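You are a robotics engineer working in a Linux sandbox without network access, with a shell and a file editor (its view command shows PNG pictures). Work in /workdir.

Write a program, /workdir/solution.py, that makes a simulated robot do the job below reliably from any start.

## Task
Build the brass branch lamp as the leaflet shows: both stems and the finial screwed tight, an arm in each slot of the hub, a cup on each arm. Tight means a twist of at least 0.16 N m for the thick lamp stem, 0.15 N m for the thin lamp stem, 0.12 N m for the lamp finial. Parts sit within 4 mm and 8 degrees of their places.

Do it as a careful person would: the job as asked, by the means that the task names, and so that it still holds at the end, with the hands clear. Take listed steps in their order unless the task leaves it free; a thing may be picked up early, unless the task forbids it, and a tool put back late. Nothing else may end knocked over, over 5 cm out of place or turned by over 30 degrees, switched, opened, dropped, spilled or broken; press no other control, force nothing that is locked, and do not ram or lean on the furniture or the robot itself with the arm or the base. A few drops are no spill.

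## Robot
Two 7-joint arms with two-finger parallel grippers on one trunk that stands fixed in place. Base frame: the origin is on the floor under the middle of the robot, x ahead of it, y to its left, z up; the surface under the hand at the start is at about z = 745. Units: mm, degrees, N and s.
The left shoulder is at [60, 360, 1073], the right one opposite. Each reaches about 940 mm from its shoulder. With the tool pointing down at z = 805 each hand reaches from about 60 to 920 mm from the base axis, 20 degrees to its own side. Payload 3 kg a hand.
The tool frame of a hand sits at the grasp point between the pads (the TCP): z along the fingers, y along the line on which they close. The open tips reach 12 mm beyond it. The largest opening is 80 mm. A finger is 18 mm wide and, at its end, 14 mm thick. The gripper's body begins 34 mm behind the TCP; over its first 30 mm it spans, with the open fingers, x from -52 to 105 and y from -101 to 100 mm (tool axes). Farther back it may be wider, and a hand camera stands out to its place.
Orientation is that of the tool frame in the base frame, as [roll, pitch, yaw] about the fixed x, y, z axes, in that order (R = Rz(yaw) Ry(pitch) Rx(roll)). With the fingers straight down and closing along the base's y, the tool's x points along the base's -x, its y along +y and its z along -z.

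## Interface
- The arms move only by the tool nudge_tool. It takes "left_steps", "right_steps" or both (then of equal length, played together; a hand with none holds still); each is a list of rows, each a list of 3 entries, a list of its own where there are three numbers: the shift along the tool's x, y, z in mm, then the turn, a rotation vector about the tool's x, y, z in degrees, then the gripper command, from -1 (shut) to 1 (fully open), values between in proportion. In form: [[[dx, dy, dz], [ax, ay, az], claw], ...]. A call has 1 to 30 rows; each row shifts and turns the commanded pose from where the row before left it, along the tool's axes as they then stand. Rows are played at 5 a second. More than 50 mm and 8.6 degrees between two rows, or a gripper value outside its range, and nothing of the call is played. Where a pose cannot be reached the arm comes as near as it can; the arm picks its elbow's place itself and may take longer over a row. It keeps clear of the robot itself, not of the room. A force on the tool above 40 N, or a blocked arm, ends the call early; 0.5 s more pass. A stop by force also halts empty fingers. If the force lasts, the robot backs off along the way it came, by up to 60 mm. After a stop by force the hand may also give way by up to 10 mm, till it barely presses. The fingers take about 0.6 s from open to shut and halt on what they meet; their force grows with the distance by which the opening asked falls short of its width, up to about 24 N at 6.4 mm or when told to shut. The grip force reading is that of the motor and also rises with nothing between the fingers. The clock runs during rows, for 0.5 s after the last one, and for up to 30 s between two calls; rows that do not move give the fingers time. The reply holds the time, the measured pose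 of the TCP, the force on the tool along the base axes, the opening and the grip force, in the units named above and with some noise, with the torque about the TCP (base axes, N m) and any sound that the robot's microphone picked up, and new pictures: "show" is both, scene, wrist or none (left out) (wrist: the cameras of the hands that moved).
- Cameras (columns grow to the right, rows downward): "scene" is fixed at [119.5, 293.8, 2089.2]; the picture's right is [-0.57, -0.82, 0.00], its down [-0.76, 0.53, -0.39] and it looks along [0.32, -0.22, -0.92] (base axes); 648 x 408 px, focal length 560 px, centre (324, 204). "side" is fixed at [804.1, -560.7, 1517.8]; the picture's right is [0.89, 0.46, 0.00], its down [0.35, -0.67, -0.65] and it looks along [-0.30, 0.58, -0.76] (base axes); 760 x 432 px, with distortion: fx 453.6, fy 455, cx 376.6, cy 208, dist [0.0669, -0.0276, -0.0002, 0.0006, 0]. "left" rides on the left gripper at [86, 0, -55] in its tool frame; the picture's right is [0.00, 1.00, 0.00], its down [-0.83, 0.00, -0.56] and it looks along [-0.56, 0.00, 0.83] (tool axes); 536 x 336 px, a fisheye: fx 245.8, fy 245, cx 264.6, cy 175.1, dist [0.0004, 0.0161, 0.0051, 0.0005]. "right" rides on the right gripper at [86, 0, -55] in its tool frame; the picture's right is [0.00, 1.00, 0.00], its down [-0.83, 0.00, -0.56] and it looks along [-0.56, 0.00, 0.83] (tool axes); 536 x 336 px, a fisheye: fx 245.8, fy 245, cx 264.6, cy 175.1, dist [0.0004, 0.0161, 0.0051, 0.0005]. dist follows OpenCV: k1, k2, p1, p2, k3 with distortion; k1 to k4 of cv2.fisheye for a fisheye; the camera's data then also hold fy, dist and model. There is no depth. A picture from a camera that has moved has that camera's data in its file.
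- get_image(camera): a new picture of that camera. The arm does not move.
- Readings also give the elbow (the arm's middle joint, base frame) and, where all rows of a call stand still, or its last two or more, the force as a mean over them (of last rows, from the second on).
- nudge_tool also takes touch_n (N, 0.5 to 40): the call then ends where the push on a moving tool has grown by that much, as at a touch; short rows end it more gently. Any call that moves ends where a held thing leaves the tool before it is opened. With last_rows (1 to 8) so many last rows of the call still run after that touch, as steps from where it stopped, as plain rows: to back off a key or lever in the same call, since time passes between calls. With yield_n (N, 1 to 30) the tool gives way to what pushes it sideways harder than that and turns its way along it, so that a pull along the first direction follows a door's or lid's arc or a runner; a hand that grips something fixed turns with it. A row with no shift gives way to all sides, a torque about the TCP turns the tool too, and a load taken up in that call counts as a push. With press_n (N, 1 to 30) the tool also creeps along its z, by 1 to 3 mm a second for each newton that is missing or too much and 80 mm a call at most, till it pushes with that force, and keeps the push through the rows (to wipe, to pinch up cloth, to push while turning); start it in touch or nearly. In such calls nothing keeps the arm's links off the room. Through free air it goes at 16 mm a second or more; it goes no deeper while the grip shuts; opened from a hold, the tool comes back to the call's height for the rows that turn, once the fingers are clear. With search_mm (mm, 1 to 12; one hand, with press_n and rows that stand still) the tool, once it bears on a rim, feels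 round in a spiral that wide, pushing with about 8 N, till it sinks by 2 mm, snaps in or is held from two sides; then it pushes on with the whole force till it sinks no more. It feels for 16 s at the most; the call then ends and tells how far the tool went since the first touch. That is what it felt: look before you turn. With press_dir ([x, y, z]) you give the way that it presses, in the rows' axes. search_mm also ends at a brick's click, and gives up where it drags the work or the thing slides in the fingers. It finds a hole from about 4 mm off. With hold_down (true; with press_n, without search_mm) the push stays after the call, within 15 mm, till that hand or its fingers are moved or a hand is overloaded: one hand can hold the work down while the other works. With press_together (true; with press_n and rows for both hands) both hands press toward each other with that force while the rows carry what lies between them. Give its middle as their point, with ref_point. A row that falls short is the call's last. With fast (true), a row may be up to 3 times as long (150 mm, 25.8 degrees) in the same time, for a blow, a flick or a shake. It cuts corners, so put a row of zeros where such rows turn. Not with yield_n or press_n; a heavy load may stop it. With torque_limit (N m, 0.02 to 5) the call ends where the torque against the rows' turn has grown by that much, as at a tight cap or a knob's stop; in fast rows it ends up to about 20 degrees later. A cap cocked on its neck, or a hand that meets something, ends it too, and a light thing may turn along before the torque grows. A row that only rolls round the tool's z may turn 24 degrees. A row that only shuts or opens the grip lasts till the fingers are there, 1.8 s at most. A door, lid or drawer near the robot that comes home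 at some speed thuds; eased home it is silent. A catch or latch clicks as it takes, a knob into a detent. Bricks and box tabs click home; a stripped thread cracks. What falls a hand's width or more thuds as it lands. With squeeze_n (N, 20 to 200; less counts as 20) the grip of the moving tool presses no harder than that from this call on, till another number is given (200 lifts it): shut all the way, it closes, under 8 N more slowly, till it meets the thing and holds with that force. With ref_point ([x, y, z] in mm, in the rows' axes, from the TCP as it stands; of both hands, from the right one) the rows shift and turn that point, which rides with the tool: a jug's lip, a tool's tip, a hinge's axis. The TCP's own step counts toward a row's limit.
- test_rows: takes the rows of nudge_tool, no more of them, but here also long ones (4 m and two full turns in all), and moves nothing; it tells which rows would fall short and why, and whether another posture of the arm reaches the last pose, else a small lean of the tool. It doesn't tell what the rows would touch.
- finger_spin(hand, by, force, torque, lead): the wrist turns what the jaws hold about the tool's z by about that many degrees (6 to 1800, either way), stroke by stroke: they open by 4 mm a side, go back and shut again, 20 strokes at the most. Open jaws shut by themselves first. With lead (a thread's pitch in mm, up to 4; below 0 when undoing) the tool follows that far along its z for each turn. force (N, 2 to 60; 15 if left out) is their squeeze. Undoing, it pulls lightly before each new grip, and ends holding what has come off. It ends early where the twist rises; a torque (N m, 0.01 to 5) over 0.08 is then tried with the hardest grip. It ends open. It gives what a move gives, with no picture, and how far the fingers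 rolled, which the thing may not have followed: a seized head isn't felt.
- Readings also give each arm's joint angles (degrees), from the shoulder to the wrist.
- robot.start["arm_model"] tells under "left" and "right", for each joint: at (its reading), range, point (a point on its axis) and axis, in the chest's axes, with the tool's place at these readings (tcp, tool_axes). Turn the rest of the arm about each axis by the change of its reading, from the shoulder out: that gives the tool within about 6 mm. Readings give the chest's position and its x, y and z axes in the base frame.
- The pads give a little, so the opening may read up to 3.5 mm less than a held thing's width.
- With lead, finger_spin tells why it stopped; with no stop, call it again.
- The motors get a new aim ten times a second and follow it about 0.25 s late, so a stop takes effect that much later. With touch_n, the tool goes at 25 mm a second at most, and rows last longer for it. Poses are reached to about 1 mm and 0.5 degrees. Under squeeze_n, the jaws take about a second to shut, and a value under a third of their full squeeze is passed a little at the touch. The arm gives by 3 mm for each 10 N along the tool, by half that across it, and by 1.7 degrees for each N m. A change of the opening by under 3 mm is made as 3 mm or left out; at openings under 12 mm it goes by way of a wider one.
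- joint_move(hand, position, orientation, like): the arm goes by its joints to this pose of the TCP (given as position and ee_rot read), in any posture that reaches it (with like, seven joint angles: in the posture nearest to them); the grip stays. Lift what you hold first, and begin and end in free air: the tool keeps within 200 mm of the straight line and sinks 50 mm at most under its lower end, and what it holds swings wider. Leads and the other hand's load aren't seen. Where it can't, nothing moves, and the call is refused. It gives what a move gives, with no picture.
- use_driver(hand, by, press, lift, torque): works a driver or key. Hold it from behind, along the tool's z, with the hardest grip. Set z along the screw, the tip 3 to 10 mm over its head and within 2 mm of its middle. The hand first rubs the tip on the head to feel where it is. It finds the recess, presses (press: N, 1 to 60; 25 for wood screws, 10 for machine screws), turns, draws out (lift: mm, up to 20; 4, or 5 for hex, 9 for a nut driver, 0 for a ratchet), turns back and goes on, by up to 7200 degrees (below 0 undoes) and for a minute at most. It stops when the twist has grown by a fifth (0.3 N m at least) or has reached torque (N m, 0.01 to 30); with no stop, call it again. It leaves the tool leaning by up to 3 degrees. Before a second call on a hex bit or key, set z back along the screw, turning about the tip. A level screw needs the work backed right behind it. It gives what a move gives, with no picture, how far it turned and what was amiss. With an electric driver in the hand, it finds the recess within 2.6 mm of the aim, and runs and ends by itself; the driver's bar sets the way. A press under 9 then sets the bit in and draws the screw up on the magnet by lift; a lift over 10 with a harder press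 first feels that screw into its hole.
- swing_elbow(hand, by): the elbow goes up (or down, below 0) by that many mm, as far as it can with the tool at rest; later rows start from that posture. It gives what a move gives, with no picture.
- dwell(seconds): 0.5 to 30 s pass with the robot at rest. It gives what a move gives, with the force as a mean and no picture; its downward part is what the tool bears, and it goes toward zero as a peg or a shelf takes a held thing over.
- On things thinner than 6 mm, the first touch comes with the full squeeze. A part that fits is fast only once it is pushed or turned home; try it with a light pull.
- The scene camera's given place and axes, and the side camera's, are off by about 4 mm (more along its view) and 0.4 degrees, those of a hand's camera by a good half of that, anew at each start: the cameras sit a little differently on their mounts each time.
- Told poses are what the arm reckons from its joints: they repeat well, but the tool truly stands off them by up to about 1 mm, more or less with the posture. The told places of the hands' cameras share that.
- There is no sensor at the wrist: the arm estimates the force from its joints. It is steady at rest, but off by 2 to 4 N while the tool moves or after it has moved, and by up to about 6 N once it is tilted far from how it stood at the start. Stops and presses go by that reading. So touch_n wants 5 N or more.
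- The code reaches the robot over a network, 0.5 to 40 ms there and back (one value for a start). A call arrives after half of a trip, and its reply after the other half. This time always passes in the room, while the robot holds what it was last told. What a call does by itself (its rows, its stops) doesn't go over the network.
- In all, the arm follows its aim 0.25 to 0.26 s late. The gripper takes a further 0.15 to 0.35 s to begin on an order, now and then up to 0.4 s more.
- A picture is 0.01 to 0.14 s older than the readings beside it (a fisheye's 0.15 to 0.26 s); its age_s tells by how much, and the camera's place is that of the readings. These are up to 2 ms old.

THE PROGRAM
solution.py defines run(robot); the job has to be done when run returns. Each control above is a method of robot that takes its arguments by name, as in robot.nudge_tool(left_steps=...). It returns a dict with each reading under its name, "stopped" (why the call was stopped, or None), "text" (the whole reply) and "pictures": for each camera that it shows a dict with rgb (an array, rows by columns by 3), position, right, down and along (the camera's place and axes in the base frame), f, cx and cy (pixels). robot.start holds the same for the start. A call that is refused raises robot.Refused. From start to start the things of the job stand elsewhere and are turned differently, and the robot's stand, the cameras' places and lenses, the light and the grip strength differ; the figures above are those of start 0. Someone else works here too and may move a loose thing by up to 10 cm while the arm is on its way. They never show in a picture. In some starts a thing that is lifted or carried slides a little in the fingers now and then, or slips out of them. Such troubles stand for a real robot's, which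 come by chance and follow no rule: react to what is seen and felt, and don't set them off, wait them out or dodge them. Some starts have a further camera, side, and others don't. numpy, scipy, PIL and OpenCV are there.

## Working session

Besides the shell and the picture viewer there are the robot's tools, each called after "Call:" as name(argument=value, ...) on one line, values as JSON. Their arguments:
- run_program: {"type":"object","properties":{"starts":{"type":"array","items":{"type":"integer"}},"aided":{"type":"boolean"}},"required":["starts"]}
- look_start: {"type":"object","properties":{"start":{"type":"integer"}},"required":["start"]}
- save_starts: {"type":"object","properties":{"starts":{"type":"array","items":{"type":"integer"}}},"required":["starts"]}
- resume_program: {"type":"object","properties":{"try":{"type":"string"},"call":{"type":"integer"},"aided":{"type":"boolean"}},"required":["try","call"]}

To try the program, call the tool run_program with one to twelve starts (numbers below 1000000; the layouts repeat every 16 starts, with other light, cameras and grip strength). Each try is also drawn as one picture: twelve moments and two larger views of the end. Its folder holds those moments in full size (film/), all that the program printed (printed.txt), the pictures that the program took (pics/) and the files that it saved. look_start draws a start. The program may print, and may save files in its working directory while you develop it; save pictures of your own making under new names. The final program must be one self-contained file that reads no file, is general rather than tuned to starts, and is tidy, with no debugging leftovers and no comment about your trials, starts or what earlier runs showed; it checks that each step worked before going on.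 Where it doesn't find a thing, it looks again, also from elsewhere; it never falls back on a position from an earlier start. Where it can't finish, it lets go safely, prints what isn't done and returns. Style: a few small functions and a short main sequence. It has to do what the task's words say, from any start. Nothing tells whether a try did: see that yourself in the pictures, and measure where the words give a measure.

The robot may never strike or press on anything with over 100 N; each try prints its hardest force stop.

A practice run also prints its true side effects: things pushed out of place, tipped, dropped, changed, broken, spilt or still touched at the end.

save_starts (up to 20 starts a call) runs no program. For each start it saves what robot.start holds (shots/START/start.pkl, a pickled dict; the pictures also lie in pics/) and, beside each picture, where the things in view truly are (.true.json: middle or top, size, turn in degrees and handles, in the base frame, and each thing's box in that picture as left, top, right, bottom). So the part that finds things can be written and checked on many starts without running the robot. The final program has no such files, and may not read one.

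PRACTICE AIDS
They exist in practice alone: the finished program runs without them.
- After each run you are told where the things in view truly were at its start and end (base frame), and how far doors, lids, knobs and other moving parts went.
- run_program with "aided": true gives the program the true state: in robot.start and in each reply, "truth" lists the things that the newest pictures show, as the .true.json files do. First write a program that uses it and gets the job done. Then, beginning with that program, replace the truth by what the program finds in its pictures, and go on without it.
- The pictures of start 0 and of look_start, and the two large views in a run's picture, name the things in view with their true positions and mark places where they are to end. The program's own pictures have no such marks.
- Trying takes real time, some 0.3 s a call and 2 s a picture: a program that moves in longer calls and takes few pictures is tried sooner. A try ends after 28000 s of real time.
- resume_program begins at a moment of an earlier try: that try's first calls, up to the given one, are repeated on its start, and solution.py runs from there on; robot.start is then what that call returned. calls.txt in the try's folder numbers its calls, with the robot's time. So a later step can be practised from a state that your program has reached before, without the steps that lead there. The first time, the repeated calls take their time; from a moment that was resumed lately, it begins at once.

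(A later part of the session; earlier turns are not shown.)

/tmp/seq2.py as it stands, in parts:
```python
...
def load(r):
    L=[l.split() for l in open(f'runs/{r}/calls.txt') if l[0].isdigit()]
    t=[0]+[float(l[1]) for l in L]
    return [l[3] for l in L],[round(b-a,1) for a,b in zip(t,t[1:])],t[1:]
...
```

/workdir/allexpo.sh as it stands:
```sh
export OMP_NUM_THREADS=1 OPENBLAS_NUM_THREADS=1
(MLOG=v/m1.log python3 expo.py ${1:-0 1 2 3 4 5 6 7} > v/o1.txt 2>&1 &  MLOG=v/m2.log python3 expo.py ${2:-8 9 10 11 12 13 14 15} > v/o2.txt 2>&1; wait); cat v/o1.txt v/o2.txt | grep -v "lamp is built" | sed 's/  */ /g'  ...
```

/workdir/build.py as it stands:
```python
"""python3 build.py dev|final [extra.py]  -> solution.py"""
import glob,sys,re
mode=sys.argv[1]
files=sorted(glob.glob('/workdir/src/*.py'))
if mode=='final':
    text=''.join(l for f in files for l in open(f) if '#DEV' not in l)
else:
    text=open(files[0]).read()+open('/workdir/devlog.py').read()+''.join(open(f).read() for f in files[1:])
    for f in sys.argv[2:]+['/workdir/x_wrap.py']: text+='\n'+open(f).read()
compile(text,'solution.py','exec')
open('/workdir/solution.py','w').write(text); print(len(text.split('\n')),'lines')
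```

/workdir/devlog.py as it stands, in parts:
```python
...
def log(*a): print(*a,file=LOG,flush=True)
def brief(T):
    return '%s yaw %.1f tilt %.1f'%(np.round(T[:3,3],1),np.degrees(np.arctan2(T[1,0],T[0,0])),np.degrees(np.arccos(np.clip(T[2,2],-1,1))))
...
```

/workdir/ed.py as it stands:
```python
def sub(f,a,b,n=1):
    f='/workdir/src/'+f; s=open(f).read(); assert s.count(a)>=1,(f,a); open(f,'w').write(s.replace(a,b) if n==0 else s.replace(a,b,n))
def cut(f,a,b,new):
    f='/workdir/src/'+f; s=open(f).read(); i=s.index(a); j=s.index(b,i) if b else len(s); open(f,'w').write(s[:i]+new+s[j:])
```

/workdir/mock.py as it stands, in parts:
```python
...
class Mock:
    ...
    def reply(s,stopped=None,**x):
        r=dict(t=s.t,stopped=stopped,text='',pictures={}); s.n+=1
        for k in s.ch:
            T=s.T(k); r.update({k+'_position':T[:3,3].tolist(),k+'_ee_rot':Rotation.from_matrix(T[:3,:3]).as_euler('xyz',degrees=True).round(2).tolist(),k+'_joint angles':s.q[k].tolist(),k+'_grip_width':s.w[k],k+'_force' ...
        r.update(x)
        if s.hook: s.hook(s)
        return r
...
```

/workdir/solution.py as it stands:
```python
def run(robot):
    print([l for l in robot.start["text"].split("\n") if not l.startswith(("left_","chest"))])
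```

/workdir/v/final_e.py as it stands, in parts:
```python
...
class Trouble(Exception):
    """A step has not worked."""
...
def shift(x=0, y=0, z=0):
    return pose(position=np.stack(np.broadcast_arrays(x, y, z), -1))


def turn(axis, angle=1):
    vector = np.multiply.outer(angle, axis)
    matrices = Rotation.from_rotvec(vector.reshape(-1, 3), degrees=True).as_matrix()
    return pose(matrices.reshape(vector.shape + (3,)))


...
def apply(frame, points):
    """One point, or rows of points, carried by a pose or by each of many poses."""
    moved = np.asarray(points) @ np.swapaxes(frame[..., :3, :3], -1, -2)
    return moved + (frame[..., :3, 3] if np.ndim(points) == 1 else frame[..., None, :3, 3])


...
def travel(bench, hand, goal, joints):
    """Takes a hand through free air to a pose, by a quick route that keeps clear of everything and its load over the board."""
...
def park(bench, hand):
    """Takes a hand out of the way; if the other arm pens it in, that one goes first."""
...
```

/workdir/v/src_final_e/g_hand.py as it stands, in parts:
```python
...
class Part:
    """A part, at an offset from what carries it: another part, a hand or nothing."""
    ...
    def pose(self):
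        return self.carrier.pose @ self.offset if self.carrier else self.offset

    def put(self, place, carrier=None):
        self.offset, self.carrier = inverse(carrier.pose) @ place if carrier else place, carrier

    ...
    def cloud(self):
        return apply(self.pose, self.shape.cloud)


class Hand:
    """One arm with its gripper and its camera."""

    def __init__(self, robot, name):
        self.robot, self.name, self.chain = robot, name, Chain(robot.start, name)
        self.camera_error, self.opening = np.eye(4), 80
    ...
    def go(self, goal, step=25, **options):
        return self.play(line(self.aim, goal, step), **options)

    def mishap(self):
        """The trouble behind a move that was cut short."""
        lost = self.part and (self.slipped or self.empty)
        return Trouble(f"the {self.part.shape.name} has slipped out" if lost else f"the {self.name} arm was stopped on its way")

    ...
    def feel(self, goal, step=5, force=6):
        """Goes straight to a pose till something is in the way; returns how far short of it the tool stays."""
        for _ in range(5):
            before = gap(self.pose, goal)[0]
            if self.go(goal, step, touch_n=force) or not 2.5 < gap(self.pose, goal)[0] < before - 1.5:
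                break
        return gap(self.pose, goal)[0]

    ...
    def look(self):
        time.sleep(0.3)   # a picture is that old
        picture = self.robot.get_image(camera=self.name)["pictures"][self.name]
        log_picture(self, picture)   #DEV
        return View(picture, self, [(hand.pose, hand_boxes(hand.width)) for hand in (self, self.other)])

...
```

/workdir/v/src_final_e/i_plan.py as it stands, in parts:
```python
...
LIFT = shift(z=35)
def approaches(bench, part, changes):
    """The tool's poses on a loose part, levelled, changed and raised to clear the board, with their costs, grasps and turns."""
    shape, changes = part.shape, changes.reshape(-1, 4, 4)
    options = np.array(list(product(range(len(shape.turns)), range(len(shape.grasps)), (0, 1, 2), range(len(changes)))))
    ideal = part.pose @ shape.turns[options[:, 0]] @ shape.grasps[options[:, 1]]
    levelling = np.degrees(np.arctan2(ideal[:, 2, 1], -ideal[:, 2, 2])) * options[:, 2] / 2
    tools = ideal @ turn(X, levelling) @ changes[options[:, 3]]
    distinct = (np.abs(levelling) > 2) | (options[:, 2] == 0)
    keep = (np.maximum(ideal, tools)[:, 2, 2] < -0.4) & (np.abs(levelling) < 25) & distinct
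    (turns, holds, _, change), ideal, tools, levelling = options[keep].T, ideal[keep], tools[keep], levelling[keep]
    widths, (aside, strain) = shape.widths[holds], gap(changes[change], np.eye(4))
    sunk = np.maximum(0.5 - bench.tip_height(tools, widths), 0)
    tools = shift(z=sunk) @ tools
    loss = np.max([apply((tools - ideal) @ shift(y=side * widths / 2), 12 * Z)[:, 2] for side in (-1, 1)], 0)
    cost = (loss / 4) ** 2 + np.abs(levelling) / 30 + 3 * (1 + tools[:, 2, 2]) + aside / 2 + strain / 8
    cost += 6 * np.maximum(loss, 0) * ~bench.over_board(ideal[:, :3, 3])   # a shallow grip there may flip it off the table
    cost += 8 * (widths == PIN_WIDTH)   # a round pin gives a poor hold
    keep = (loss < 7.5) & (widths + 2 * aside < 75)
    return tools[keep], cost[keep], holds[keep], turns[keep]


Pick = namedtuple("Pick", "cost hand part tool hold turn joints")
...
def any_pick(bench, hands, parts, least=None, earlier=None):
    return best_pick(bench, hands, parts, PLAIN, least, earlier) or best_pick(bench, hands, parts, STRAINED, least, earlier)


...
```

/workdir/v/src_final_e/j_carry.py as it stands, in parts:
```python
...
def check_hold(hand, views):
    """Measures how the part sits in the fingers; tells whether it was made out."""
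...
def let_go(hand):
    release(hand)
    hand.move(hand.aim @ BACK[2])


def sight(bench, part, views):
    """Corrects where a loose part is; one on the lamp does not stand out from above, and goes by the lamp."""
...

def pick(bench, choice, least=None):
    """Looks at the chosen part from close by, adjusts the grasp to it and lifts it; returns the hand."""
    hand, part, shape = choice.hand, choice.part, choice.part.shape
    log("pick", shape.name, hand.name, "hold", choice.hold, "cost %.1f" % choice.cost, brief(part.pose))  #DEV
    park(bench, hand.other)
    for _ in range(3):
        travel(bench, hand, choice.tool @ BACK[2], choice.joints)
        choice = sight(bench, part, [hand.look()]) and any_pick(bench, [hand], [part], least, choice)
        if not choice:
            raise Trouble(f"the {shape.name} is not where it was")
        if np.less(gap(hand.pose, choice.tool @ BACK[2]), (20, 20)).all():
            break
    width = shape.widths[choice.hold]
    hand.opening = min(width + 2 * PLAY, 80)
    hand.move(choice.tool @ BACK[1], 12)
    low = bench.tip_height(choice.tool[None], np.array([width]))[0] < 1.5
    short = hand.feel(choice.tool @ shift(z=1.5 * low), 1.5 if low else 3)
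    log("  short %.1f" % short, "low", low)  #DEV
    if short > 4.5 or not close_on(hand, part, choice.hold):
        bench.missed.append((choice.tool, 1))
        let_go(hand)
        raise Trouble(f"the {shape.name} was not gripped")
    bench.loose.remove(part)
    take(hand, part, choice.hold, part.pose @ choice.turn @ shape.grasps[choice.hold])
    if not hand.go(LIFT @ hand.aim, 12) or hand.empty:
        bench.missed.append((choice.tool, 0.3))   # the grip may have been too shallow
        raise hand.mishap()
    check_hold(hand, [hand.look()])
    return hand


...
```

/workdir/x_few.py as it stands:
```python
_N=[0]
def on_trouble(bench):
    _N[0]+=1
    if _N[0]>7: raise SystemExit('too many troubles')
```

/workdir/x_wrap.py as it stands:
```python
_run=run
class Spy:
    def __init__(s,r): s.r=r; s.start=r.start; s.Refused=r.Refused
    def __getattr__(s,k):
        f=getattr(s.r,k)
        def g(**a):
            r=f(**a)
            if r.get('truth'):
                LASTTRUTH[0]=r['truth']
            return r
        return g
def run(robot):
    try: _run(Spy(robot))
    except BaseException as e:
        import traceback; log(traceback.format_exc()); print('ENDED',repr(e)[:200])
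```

View /workdir/v/m199.png

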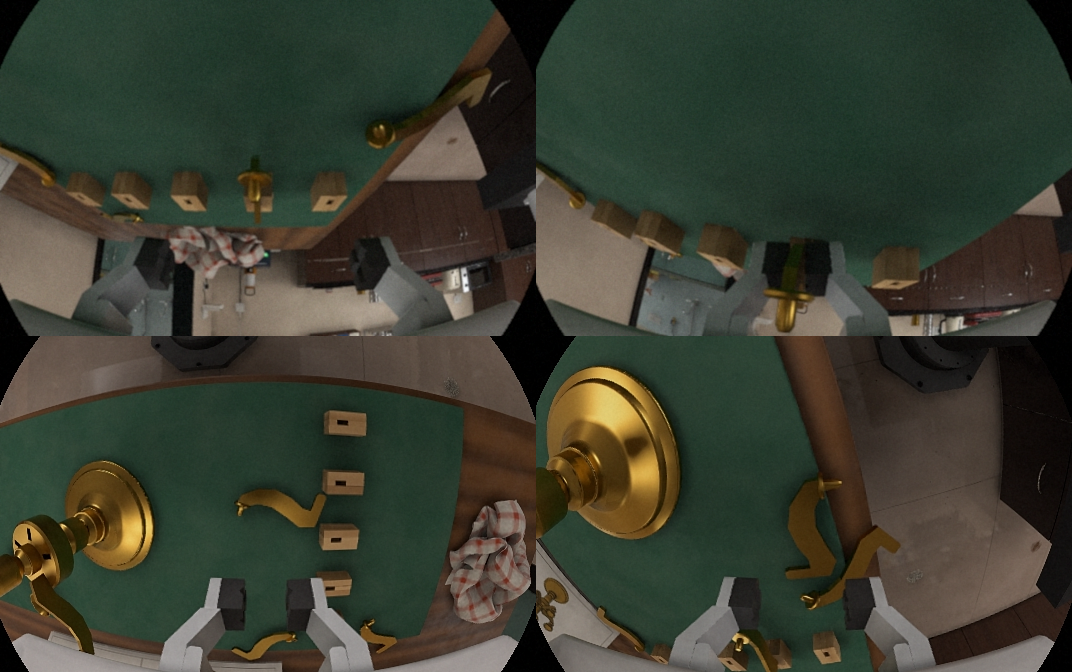

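Call:
resume_program(try="055_start199", call=323)

```text
start 199: the program ran to its end; ended at 866 s after 0 calls; force stops 0; side effects: samai arm on the floor; samai arm is still touched; samai hub does not stay where it was left; samai finial does not stay where it was left; samai stem thin does not stay where it was left; samai arm does not stay where it was left; picture: runs/056_start199/film.png
truly, at the start (base frame, mm): slotted lamp hub middle [707.0, -79.0, 764.0], turned 45.0 degrees; lamp arm middle [514.0, 225.0, 755.0], turned 36.0 degrees; lamp arm middle [606.0, 277.0, 776.0], turned -90.0 degrees; lamp arm middle [528.0, 177.0, 758.0], turned -99.0 degrees; lamp arm middle [798.0, 431.0, 758.0], turned -140.0 degrees; lamp arm middle [814.0, 265.0, 758.0], turned 117.0 degrees; wick cup middle [535.0, -194.0, 766.0], turned 92.0 degrees; wick cup middle [641.0, -191.0, 766.0], turned -90.0 degrees; wick cup middle [729.0, -166.0, 766.0], turned -25.0 degrees; wick cup middle [564.0, -288.0, 766.0], turned 163.0 degrees; wick cup middle [689.0, -289.0, 766.0], turned -6.0 degrees; top dish middle [578.0, 436.0, 765.0], turned 50.0 degrees; thick lamp stem middle [637.0, -234.0, 770.0], turned 91.0 degrees; thin lamp stem middle [605.0, -42.0, 765.0], turned 45.0 degrees; lamp finial middle [609.0, -101.0, 765.0], turned 141.0 degrees; lamp foot middle [691.0, 79.0, 773.0], turned -90.0 degrees
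truly, at the end (base frame, mm): slotted lamp hub middle [649.0, 74.0, 874.0], turned 114.0 degrees; lamp arm middle [367.0, 224.0, 163.0], turned 25.0 degrees; lamp arm middle [605.0, 275.0, 805.0], turned -90.0 degrees; lamp arm middle [700.0, 96.0, 889.0], turned 24.0 degrees; lamp arm middle [798.0, 429.0, 791.0], turned -140.0 degrees; lamp arm middle [813.0, 262.0, 784.0], turned 118.0 degrees; wick cup middle [535.0, -196.0, 772.0], turned 92.0 degrees; wick cup middle [782.0, -97.0, 776.0], turned -152.0 degrees; wick cup middle [729.0, -168.0, 773.0], turned -25.0 degrees; wick cup middle [564.0, -290.0, 768.0], turned 163.0 degrees; wick cup middle [689.0, -291.0, 768.0], turned -6.0 degrees; top dish middle [648.0, 70.0, 959.0], turned -70.0 degrees; thick lamp stem middle [648.0, 75.0, 848.0], turned -101.0 degrees; thin lamp stem middle [648.0, 71.0, 932.0], turned -71.0 degrees; lamp finial middle [648.0, 68.0, 994.0], turned 101.0 degrees; lamp foot middle [648.0, 77.0, 791.0], turned -97.0 degrees
['t: 865.8', 'right_position: [604.4, 260.7, 805.0]', 'right_ee_rot: [-170.5, 26.1, -89.8]', 'right_force: [0.1, -0.9, -30.2]', 'right_wrist_torque: [0.22, 0.74, 0.61]', 'right_grip_width: 5.8', 'right_grasp_force: 45.0', 'right_joint angles: [51.7, 61.9, -4.3, 69.3, 30.0, 25.3, -62.0]', 'right_elbow: [262.0, -114.0, 1149.0]', "right joints allow a turn about the tool's z of: [190.0, -180.0]", 'heard: thud']
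```

Call:
resume_program(try="055_start199", call=325)

```text
start 199: the program ran to its end; ended at 869 s after 0 calls; force stops 1, the hardest at 53 N; side effects: samai arm on the floor; samai arm is still touched; samai hub does not stay where it was left; samai finial does not stay where it was left; samai stem thin does not stay where it was left; samai arm does not stay where it was left; picture: runs/057_start199/film.png
truly, at the start (base frame, mm): slotted lamp hub middle [707.0, -79.0, 764.0], turned 45.0 degrees; lamp arm middle [514.0, 225.0, 755.0], turned 36.0 degrees; lamp arm middle [606.0, 277.0, 776.0], turned -90.0 degrees; lamp arm middle [528.0, 177.0, 758.0], turned -99.0 degrees; lamp arm middle [798.0, 431.0, 758.0], turned -140.0 degrees; lamp arm middle [814.0, 265.0, 758.0], turned 117.0 degrees; wick cup middle [535.0, -194.0, 766.0], turned 92.0 degrees; wick cup middle [641.0, -191.0, 766.0], turned -90.0 degrees; wick cup middle [729.0, -166.0, 766.0], turned -25.0 degrees; wick cup middle [564.0, -288.0, 766.0], turned 163.0 degrees; wick cup middle [689.0, -289.0, 766.0], turned -6.0 degrees; top dish middle [578.0, 436.0, 765.0], turned 50.0 degrees; thick lamp stem middle [637.0, -234.0, 770.0], turned 91.0 degrees; thin lamp stem middle [605.0, -42.0, 765.0], turned 45.0 degrees; lamp finial middle [609.0, -101.0, 765.0], turned 141.0 degrees; lamp foot middle [691.0, 79.0, 773.0], turned -90.0 degrees
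truly, at the end (base frame, mm): slotted lamp hub middle [625.0, 50.0, 925.0], turned 116.0 degrees; lamp arm middle [423.0, 333.0, 5.0], turned -59.0 degrees; lamp arm middle [579.0, 266.0, 887.0], turned -90.0 degrees; lamp arm middle [676.0, 72.0, 943.0], turned 26.0 degrees; lamp arm middle [761.0, 416.0, 892.0], turned -136.0 degrees; lamp arm middle [783.0, 256.0, 863.0], turned 122.0 degrees; wick cup middle [519.0, -205.0, 788.0], turned 94.0 degrees; wick cup middle [764.0, -97.0, 806.0], turned -151.0 degrees; wick cup middle [712.0, -168.0, 793.0], turned -23.0 degrees; wick cup middle [552.0, -297.0, 771.0], turned 166.0 degrees; wick cup middle [677.0, -293.0, 771.0], turned -4.0 degrees; top dish middle [624.0, 35.0, 1008.0], turned -68.0 degrees; thin lamp stem middle [624.0, 40.0, 982.0], turned -69.0 degrees; lamp finial middle [625.0, 28.0, 1044.0], turned 103.0 degrees; green parts board middle [650.0, 75.0, 831.0], turned -89.0 degrees; lamp foot middle [624.0, 65.0, 844.0], turned -95.0 degrees
['t: 869.5', 'right_position: [578.9, 252.9, 894.4]', 'right_ee_rot: [-175.7, 26.7, -90.4]', 'right_force: [-0.8, 1.1, -30.7]', 'right_wrist_torque: [-0.12, 0.08, 0.6]', 'right_grip_width: 3.6', 'right_grasp_force: 45.0', 'right_joint angles: [50.7, 48.0, -2.7, 79.4, 29.8, 32.3, -61.8]', 'right_elbow: [247.0, -138.0, 1223.0]', 'heard: thud', 'stops so far: 1, the hardest at 53 N', 'stopped (right hand): the force on the tool passed its limit at 53 N (the readings are from after the stop); the commanded pose is now the measured one']
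```

```bash
cd /workdir && cat > /tmp/e5.py <<'EOF'
from ed import *
sub('g_hand.py','''        return apply(self.pose, self.shape.cloud)

''','''        return apply(self.pose, self.shape.cloud)

    @property
    def slotted(self):
        """Whether it is an arm that stands upright, as it does in a slot."""
        return self.shape is ARM and self.pose[2, 2] > 0.99

''')
sub('i_plan.py','''    keep = (loss < 7.5) & (widths + 2 * aside < 75)
''','''    keep = (loss < 7.5) & (widths + 2 * aside < 75)
    if part.slotted:   # it cannot turn to suit the fingers, and would jam
        keep &= (tools * ideal)[:, :3, 1].sum(1) > 0.998
''')
sub('j_carry.py','''def pick(bench, choice, least=None):''','''def lift(bench, hand):
    """Lifts the part just gripped; an arm in a slot is drawn out gently, and put back if it jams."""
    start, slotted = hand.aim, hand.part.slotted
    free = hand.go(LIFT @ start, 3, touch_n=12) if slotted else hand.go(LIFT @ start, 12)
    if free and not hand.empty:
        return
    bench.missed.append((start, 0.3))   # another grasp may do better
    if hand.slipped or hand.empty or not slotted:
        raise hand.mishap()
    hand.feel(start, 3)
    let_go(hand)
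    raise Trouble("the arm jams in its slot")


def come_near(bench, choice, least):
    """Looks at the chosen part from close by, and returns the pick as adjusted to what is seen."""
    hand, part = choice.hand, choice.part
    park(bench, hand.other)
    for _ in range(3):
        travel(bench, hand, choice.tool @ BACK[2], choice.joints)
        if not sight(bench, part, [hand.look()]):
            raise Trouble(f"the {part.shape.name} is not where it was")
        earlier, choice = choice, any_pick(bench, [hand], [part], least, choice)
        if not choice:
            bench.missed.append((earlier.tool, 0.6))
            raise Trouble(f"there is no room to grip the {part.shape.name}")
        if np.less(gap(hand.pose, choice.tool @ BACK[2]), (20, 20)).all():
            break
    return choice


def pick(bench, choice, least=None):''')
cut('j_carry.py','''    """Looks at the chosen part from close by, adjusts the grasp to it and lifts it; returns the hand."""''','''    width = shape.widths[choice.hold]
''','''    """Grips the chosen part and lifts it; returns the hand."""
    hand, part, shape = choice.hand, choice.part, choice.part.shape
    log("pick", shape.name, hand.name, "hold", choice.hold, "cost %.1f" % choice.cost, brief(part.pose))  #DEV
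    choice = come_near(bench, choice, least)
''')
cut('j_carry.py','''    if not hand.go(LIFT @ hand.aim, 12) or hand.empty:''','''    check_hold(hand, [hand.look()])
    return hand''','''    lift(bench, hand)
''')
EOF
PYTHONPATH=. python3 /tmp/e5.py; sed -n '/^def lift/,/^def meeting(/p' src/j_carry.py; python3 build.py final; python3 - <<'EOF'
import pickle,glob
m=pickle.load(open(sorted(glob.glob('/workdir/runs/046_start191/state*.pkl'))[0],'rb'))['model']
open('/workdir/solution.py','a').write('''

def run(robot):
    robot.start.setdefault("arm_model", %r)
    hand = Hand(robot, "right")
    read = hand.read
    def loud(reply):
        print(reply["right_position"], reply["right_ee_rot"], reply["right_force"], reply["right_grip_width"], (reply["stopped"] or "")[:120])
        return read(reply)
    hand.read = loud
    loud(robot.start)
    hand.opening, hand.hold = 0, 1
    hand.part = Part(ARM, shift(606, 277, 776) @ turn(Z, -90))
    hand.part.put(hand.part.pose, hand)
    try:
        lift(type("B", (), {"missed": []}), hand)
    except Trouble as t:
        print("Trouble:", t)
''' % m)
EOF
```

```text
def lift(bench, hand):
    """Lifts the part just gripped; an arm in a slot is drawn out gently, and put back if it jams."""
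    start, slotted = hand.aim, hand.part.slotted
    free = hand.go(LIFT @ start, 3, touch_n=12) if slotted else hand.go(LIFT @ start, 12)
    if free and not hand.empty:
        return
    bench.missed.append((start, 0.3))   # another grasp may do better
    if hand.slipped or hand.empty or not slotted:
        raise hand.mishap()
    hand.feel(start, 3)
    let_go(hand)
    raise Trouble("the arm jams in its slot")


def come_near(bench, choice, least):
    """Looks at the chosen part from close by, and returns the pick as adjusted to what is seen."""
    hand, part = choice.hand, choice.part
    park(bench, hand.other)
    for _ in range(3):
        travel(bench, hand, choice.tool @ BACK[2], choice.joints)
        if not sight(bench, part, [hand.look()]):
            raise Trouble(f"the {part.shape.name} is not where it was")
        earlier, choice = choice, any_pick(bench, [hand], [part], least, choice)
        if not choice:
            bench.missed.append((earlier.tool, 0.6))
            raise Trouble(f"there is no room to grip the {part.shape.name}")
        if np.less(gap(hand.pose, choice.tool @ BACK[2]), (20, 20)).all():
            break
    return choice


def pick(bench, choice, least=None):
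    """Grips the chosen part and lifts it; returns the hand."""
    hand, part, shape = choice.hand, choice.part, choice.part.shape
    log("pick", shape.name, hand.name, "hold", choice.hold, "cost %.1f" % choice.cost, brief(part.pose))  #DEV
    choice = come_near(bench, choice, least)
    width = shape.widths[choice.hold]
    hand.opening = min(width + 2 * PLAY, 80)
    hand.move(choice.tool @ BACK[1], 12)
    low = bench.tip_height(choice.tool[None], np.array([width]))[0] < 1.5
    short = hand.feel(choice.tool @ shift(z=1.5 * low), 1.5 if low else 3)
    log("  short %.1f" % short, "low", low)  #DEV
    if short > 4.5 or not close_on(hand, part, choice.hold):
        bench.missed.append((choice.tool, 1))
        let_go(hand)
        raise Trouble(f"the {shape.name} was not gripped")
    bench.loose.remove(part)
    take(hand, part, choice.hold, part.pose @ choice.turn @ shape.grasps[choice.hold])
    lift(bench, hand)
    check_hold(hand, [hand.look()])
    return hand


def meeting(bench, giver, least):
1837 lines
```

Call:
resume_program(try="055_start199", call=322)

```text
start 199: the program ran to its end; ended at 869 s after 4 calls; force stops 0; side effects: none; picture: runs/058_start199/film.png
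truly, at the start (base frame, mm): slotted lamp hub middle [707.0, -79.0, 764.0], turned 45.0 degrees; lamp arm middle [514.0, 225.0, 755.0], turned 36.0 degrees; lamp arm middle [606.0, 277.0, 776.0], turned -90.0 degrees; lamp arm middle [528.0, 177.0, 758.0], turned -99.0 degrees; lamp arm middle [798.0, 431.0, 758.0], turned -140.0 degrees; lamp arm middle [814.0, 265.0, 758.0], turned 117.0 degrees; wick cup middle [535.0, -194.0, 766.0], turned 92.0 degrees; wick cup middle [641.0, -191.0, 766.0], turned -90.0 degrees; wick cup middle [729.0, -166.0, 766.0], turned -25.0 degrees; wick cup middle [564.0, -288.0, 766.0], turned 163.0 degrees; wick cup middle [689.0, -289.0, 766.0], turned -6.0 degrees; top dish middle [578.0, 436.0, 765.0], turned 50.0 degrees; thick lamp stem middle [637.0, -234.0, 770.0], turned 91.0 degrees; thin lamp stem middle [605.0, -42.0, 765.0], turned 45.0 degrees; lamp finial middle [609.0, -101.0, 765.0], turned 141.0 degrees; lamp foot middle [691.0, 79.0, 773.0], turned -90.0 degrees
truly, at the end (base frame, mm): slotted lamp hub middle [649.0, 80.0, 856.0], turned 114.0 degrees; lamp arm middle [510.0, 225.0, 755.0], turned 35.0 degrees; lamp arm middle [606.0, 277.0, 776.0], turned -90.0 degrees; lamp arm middle [701.0, 103.0, 870.0], turned 24.0 degrees; lamp arm middle [799.0, 431.0, 758.0], turned -140.0 degrees; lamp arm middle [814.0, 264.0, 758.0], turned 118.0 degrees; wick cup middle [535.0, -194.0, 766.0], turned 92.0 degrees; wick cup middle [782.0, -95.0, 766.0], turned -152.0 degrees; wick cup middle [729.0, -166.0, 766.0], turned -25.0 degrees; wick cup middle [564.0, -288.0, 766.0], turned 163.0 degrees; wick cup middle [689.0, -289.0, 766.0], turned -6.0 degrees; top dish middle [648.0, 80.0, 941.0], turned -70.0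 degrees; thick lamp stem middle [649.0, 80.0, 830.0], turned -101.0 degrees; thin lamp stem middle [649.0, 80.0, 914.0], turned -72.0 degrees; lamp finial middle [649.0, 80.0, 977.0], turned 101.0 degrees; lamp foot middle [649.0, 80.0, 773.0], turned -97.0 degrees
[604.6, 263.2, 776.6] [-170.2, 25.8, -89.9] [-5.2, -0.5, -0.8] 5.9 
[604.0, 263.6, 777.5] [-171.1, 25.2, -90.0] [-3.9, -0.4, -1.0] 5.6 stopped in row 4 (right hand): the force on the tool changed by as much as was asked; the commanded pose now lies on the
[604.5, 263.5, 777.0] [-169.6, 25.9, -89.7] [-6.9, -1.4, -0.6] 6.0 
[604.7, 263.3, 777.0] [-169.6, 26.1, -89.5] [-0.7, -0.3, -0.6] 19.6 
[594.1, 237.0, 828.4] [-168.3, 26.3, -90.3] [-0.3, 0.0, -1.6] 19.6 
Trouble: the arm jams in its slot
```

```bash
cd /workdir && cp v/final_d.py solution.py; grep -c "slotted" src/*.py | grep -v ":0"; timeout 560 bash allexpo.sh | head -19; grep "TROUBLE\|watch again" v/m1.log v/m2.log | cut -c1-200; python3 build.py dev x_few.py
```

```text
src/g_hand.py:1
src/i_plan.py:1
src/j_carry.py:3
 sim 1284 cpu 46 rss 173 {}
 sim 1336 cpu 53 rss 173 {}
 sim 1314 cpu 51 rss 178 {}
 sim 1334 cpu 54 rss 181 {}
 sim 1320 cpu 59 rss 184 {}
 sim 1278 cpu 54 rss 187 {}
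 sim 1268 cpu 50 rss 191 {}
 sim 1416 cpu 59 rss 195 {(460, 'l', 'arm'): -1.4}
 sim 1317 cpu 56 rss 167 {}
 sim 1328 cpu 52 rss 174 {}
 sim 1243 cpu 48 rss 177 {}
 sim 1347 cpu 53 rss 182 {}
 sim 1288 cpu 54 rss 186 {}
 sim 1288 cpu 62 rss 189 {}
 sim 1321 cpu 60 rss 192 {}
 sim 1344 cpu 60 rss 195 {}
v/o1.txt:8
v/o2.txt:8
hand_over  t/run   208 edge< 0:   0.0 30:   1.2 60:  10.1 90:  14.4 120:  35.8  mean h 207  risk 28.37
1940 lines
```

Call:
run_program(starts=[199,198,205])

```text
start 199: the program ran to its end; ended at 1613 s after 761 calls; force stops 0; side effects: none; picture: runs/059_start199/film.png
truly, at the start (base frame, mm): slotted lamp hub middle [707.0, -79.0, 764.0], turned 45.0 degrees; lamp arm middle [514.0, 225.0, 755.0], turned 36.0 degrees; lamp arm middle [606.0, 277.0, 776.0], turned -90.0 degrees; lamp arm middle [528.0, 177.0, 758.0], turned -99.0 degrees; lamp arm middle [798.0, 431.0, 758.0], turned -140.0 degrees; lamp arm middle [814.0, 265.0, 758.0], turned 117.0 degrees; wick cup middle [535.0, -194.0, 766.0], turned 92.0 degrees; wick cup middle [641.0, -191.0, 766.0], turned -90.0 degrees; wick cup middle [729.0, -166.0, 766.0], turned -25.0 degrees; wick cup middle [564.0, -288.0, 766.0], turned 163.0 degrees; wick cup middle [689.0, -289.0, 766.0], turned -6.0 degrees; top dish middle [578.0, 436.0, 765.0], turned 50.0 degrees; thick lamp stem middle [637.0, -234.0, 770.0], turned 91.0 degrees; thin lamp stem middle [605.0, -42.0, 765.0], turned 45.0 degrees; lamp finial middle [609.0, -101.0, 765.0], turned 141.0 degrees; lamp foot middle [691.0, 79.0, 773.0], turned -90.0 degrees
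truly, at the end (base frame, mm): slotted lamp hub middle [648.0, 79.0, 856.0], turned 113.0 degrees; lamp arm middle [685.0, 37.0, 870.0], turned -49.0 degrees; lamp arm middle [642.0, 136.0, 870.0], turned 95.0 degrees; lamp arm middle [700.0, 102.0, 870.0], turned 23.0 degrees; lamp arm middle [619.0, 31.0, 870.0], turned -121.0 degrees; lamp arm middle [592.0, 92.0, 870.0], turned 167.0 degrees; wick cup middle [639.0, 170.0, 895.0], turned 77.0 degrees; wick cup middle [708.0, 11.0, 895.0], turned 11.0 degrees; wick cup middle [559.0, 100.0, 895.0], turned -67.0 degrees; wick cup middle [601.0, 1.0, 895.0], turned 152.0 degrees; wick cup middle [731.0, 115.0, 895.0], turned 148.0 degrees; top dish middle [648.0, 79.0, 941.0], turned 105.0 degrees; thick lamp stem middle [647.0, 79.0, 830.0], turned -91.0 degrees; thin lamp stem middle [647.0, 79.0, 914.0], turned -79.0 degrees; lamp finial middle [647.0, 79.0, 977.0], turned -131.0 degrees; teacloth middle [695.0, 583.0, 768.0], its own corners [[662.0, 568.0, 745.0], [731.0, 512.0, 746.0], [775.0, 652.0, 746.0], [605.0, 635.0, 746.0]], 29% lying open
Setback: the arm was not gripped
Setback: the arm has slipped out
The lamp is built.

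start 198: the program ran to its end; ended at 1771 s after 929 calls; force stops 0; side effects: samai arm on the floor; picture: runs/059_start198/film.png
truly, at the start (base frame, mm): slotted lamp hub middle [651.0, -122.0, 764.0], turned 92.0 degrees; lamp arm middle [458.0, 125.0, 754.0], turned -1.0 degrees; lamp arm middle [695.0, 320.0, 758.0], turned -4.0 degrees; lamp arm middle [474.0, 53.0, 758.0], turned -85.0 degrees; lamp arm middle [666.0, 227.0, 776.0], turned -90.0 degrees; lamp arm middle [721.0, 227.0, 776.0], turned -90.0 degrees; wick cup middle [462.0, -206.0, 766.0], turned 14.0 degrees; wick cup middle [591.0, -241.0, 766.0], turned -90.0 degrees; wick cup middle [703.0, -220.0, 766.0], turned 149.0 degrees; wick cup middle [472.0, -297.0, 766.0], turned -138.0 degrees; wick cup middle [631.0, -321.0, 766.0], turned -90.0 degrees; top dish middle [510.0, 380.0, 765.0], turned -16.0 degrees; thick lamp stem middle [555.0, -292.0, 770.0], turned 100.0 degrees; thin lamp stem middle [676.0, -336.0, 765.0], turned 110.0 degrees; lamp finial middle [525.0, -177.0, 765.0], turned 56.0 degrees; green parts board middle [621.0, 29.0, 759.0], turned -90.0 degrees
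truly, at the end (base frame, mm): slotted lamp hub middle [641.0, 29.0, 856.0], turned 128.0 degrees; lamp arm middle [309.0, -91.0, 5.0], turned 18.0 degrees; lamp arm middle [688.0, -3.0, 870.0], turned -34.0 degrees; lamp arm middle [625.0, -25.0, 870.0], turned -106.0 degrees; lamp arm middle [686.0, 64.0, 870.0], turned 38.0 degrees; lamp arm middle [622.0, 83.0, 870.0], turned 110.0 degrees; wick cup middle [462.0, -206.0, 766.0], turned 14.0 degrees; wick cup middle [591.0, -241.0, 766.0], turned -90.0 degrees; wick cup middle [703.0, -220.0, 766.0], turned 149.0 degrees; wick cup middle [472.0, -297.0, 766.0], turned -138.0 degrees; wick cup middle [631.0, -321.0, 766.0], turned -90.0 degrees; top dish middle [641.0, 29.0, 941.0], turned 53.0 degrees; thick lamp stem middle [641.0, 29.0, 830.0], turned -92.0 degrees; thin lamp stem middle [641.0, 29.0, 914.0], turned -91.0 degrees; lamp finial middle [641.0, 29.0, 977.0], turned 39.0 degrees; teacloth middle [645.0, 533.0, 768.0], its own corners [[612.0, 518.0, 745.0], [681.0, 462.0, 746.0], [725.0, 602.0, 746.0], [555.0, 584.0, 746.0]], 29% lying open
Setback: the arm is not where it was
Setback: no arm can be taken
Setback: no arm can be taken
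Setback: no arm can be taken
Setback: no arm can be taken
Setback: no arm can be taken
Setback: no arm can be taken
Not done: arm, cup, cup, cup, cup, cup, the last check of threads and seats

start 205: the program ran to its end; ended at 1708 s after 836 calls; force stops 0; side effects: none; picture: runs/059_start205/film.png
truly, at the start (base frame, mm): slotted lamp hub middle [625.0, -1.0, 764.0], turned -25.0 degrees; lamp arm middle [565.0, 324.0, 758.0], turned 67.0 degrees; lamp arm middle [476.0, 140.0, 758.0], turned -51.0 degrees; lamp arm middle [536.0, 207.0, 758.0], turned 162.0 degrees; lamp arm middle [489.0, 466.0, 758.0], turned -56.0 degrees; lamp arm middle [693.0, 386.0, 758.0], turned -65.0 degrees; wick cup middle [465.0, -127.0, 766.0], turned -1.0 degrees; wick cup middle [591.0, -141.0, 766.0], turned -90.0 degrees; wick cup middle [703.0, -96.0, 766.0], turned -131.0 degrees; wick cup middle [546.0, -195.0, 766.0], turned -109.0 degrees; wick cup middle [692.0, -226.0, 766.0], turned -98.0 degrees; top dish middle [557.0, 472.0, 765.0], turned 73.0 degrees; thick lamp stem middle [497.0, 7.0, 770.0], turned 160.0 degrees; thin lamp stem middle [546.0, -56.0, 765.0], turned 61.0 degrees; lamp finial middle [634.0, -213.0, 765.0], turned -167.0 degrees; lamp foot middle [641.0, 129.0, 773.0], turned -90.0 degrees
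truly, at the end (base frame, mm): slotted lamp hub middle [642.0, 129.0, 856.0], turned 107.0 degrees; lamp arm middle [642.0, 186.0, 870.0], turned 89.0 degrees; lamp arm middle [696.0, 146.0, 870.0], turned 17.0 degrees; lamp arm middle [674.0, 83.0, 870.0], turned -55.0 degrees; lamp arm middle [607.0, 84.0, 870.0], turned -127.0 degrees; lamp arm middle [588.0, 148.0, 870.0], turned 161.0 degrees; wick cup middle [643.0, 220.0, 895.0], turned -74.0 degrees; wick cup middle [728.0, 156.0, 895.0], turned 111.0 degrees; wick cup middle [694.0, 55.0, 895.0], turned -141.0 degrees; wick cup middle [556.0, 159.0, 895.0], turned -1.0 degrees; wick cup middle [587.0, 57.0, 895.0], turned -117.0 degrees; top dish middle [642.0, 130.0, 941.0], turned 57.0 degrees; thick lamp stem middle [641.0, 129.0, 830.0], turned -105.0 degrees; thin lamp stem middle [641.0, 129.0, 914.0], turned 127.0 degrees; lamp finial middle [641.0, 129.0, 977.0], turned -128.0 degrees; teacloth middle [645.0, 633.0, 768.0], its own corners [[612.0, 618.0, 745.0], [681.0, 562.0, 746.0], [725.0, 702.0, 746.0], [555.0, 684.0, 746.0]], 29% lying open
Setback: the arm has slipped out
Setback: the arm has slipped out
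Setback: the arm has slipped out
Setback: the arm was not gripped
Setback: the arm was not handed over
Setback: the cup was not gripped
The lamp is built.
```

```bash
cd /workdir; ls; cat fn.sh; ls runs | tail -8; cat runs/059_start198/printed.txt | head -30; wc -l runs/059_start198/log.txt; wc -l src/*
```

```text
alldiag.sh
allexpo.sh
allmock.sh
armstat.py
build.py
cam.py
dev.py
dev_hand.py
devlog.py
diag.py
ed.py
ends.py
exp.py
expo.py
exposum.py
fl.sh
fn.sh
fuzz.py
fz.sh
holdstat.py
lg.sh
lint.py
log.txt
mem.py
mkresume.py
mock.py
model11.py
mont.py
old
pics
runs
seq.py
shots
solution.py
src
start0
t1.py
t10.py
t11.py
t12.py
t13.py
t14.py
t15.py
t16.py
t17.py
t18.py
t19.py
t2.py
t20.py
t21.py
t22.py
t23.py
t24.py
t25.py
t26.py
t27.py
t28.py
t29.py
t3.py
t30.py
t31.py
t32.py
t33.py
t34.py
t4.py
t5.py
t6.py
t7.py
t8.py
t9.py
tl.py
tr.py
v
x_drop.py
x_few.py
x_first.py
x_jm.py
x_resume.py
x_seq.py
x_survey.py
x_wrap.py
f () 
{ 
    sed -n "$2,$3p" runs/$1/log.txt | sed -e 's/  */ /g' -e 's/np.float64//g' -e 's/\([0-9]\.[0-9][0-9]\)[0-9]\{3,\}/\1/g' -e 's/ M \[[^]]*\]//' -e 's/stops so far: [0-9]*, the hardest at [0-9]* N//' | grep -v "PIC.*\]$\|travel vias" | cut -c1-${4:-220}
}
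g () { # g RUN PATTERN before after [nth] [width]
  n=$(grep -n "$2" runs/$1/log.txt | sed -n "${5:-1}p" | cut -d: -f1); echo "== $1 line $n"; sed -n "$((n-$3)),$((n+$4))p" runs/$1/log.txt | sed -e 's/  */ /g' -e 's/np.float64//g' -e 's/\([0-9]\.[0-9][0-9]\)[0-9]\{3,\}/\1/g' -e 's/ M \[[^]]*\]//' -e 's/stops so far: [0-9]*, the hardest at [0-9]* N//' | grep -v "travel vias" | sed 's/\(PIC [0-9]*\).*/\1/' | cut -c1-${6:-170}
}
055_start206
055_start207
056_start199
057_start199
058_start199
059_start198
059_start199
059_start205
Setback: the arm is not where it was
Setback: no arm can be taken
Setback: no arm can be taken
Setback: no arm can be taken
Setback: no arm can be taken
Setback: no arm can be taken
Setback: no arm can be taken
Not done: arm, cup, cup, cup, cup, cup, the last check of threads and seats
2246 runs/059_start198/log.txt
   91 src/a_geom.py
  131 src/b_shapes.py
  157 src/c_vision.py
  148 src/d_search.py
   69 src/e_kin.py
   65 src/f_body.py
  143 src/g_hand.py
  223 src/h_bench.py
  149 src/i_plan.py
  262 src/j_carry.py
  269 src/k_fit.py
  178 src/l_main.py
 1885 total
```

```bash
cd /workdir; cp solution.py v/dev_f.py; cp v/final_d.py solution.py; . ./fn.sh; grep -n "Setback" runs/059_start198/log.txt | head; g 059_start198 "Setback" 70 6 1 230
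```

```text
== 059_start198 line sed: invalid option -- '7'
Usage: sed [OPTION]... {script-only-if-no-other-script} [input-file]...

  -n, --quiet, --silent
                 suppress automatic printing of pattern space
      --debug
                 annotate program execution
  -e script, --expression=script
                 add the script to the commands to be executed
  -f script-file, --file=script-file
                 add the contents of script-file to the commands to be executed
  --follow-symlinks
                 follow symlinks when processing in place
  -i[SUFFIX], --in-place[=SUFFIX]
                 edit files in place (makes backup if SUFFIX supplied)
  -l N, --line-length=N
                 specify the desired line-wrap length for the 'l' command
  --posix
                 disable all GNU extensions.
  -E, -r, --regexp-extended
                 use extended regular expressions in the script
                 (for portability use POSIX -E).
  -s, --separate
                 consider files as separate rather than as a single,
                 continuous long stream.
      --sandbox
                 operate in sandbox mode (disable e/r/w commands).
  -u, --unbuffered
                 load minimal amounts of data from the input files and flush
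                 the output buffers more often
  -z, --null-data
                 separate lines by NUL characters
      --help     display this help and exit
      --version  output version information and exit

If no -e, --expression, -f, or --file option is given, then the first
non-option argument is taken as the sed script to interpret.  All
remaining arguments are names of input files; if no input files are
specified, then the standard input is read.

GNU sed home page: <https://www.gnu.org/software/sed/>.
General help using GNU software: <https://www.gnu.org/gethelp/>.
```

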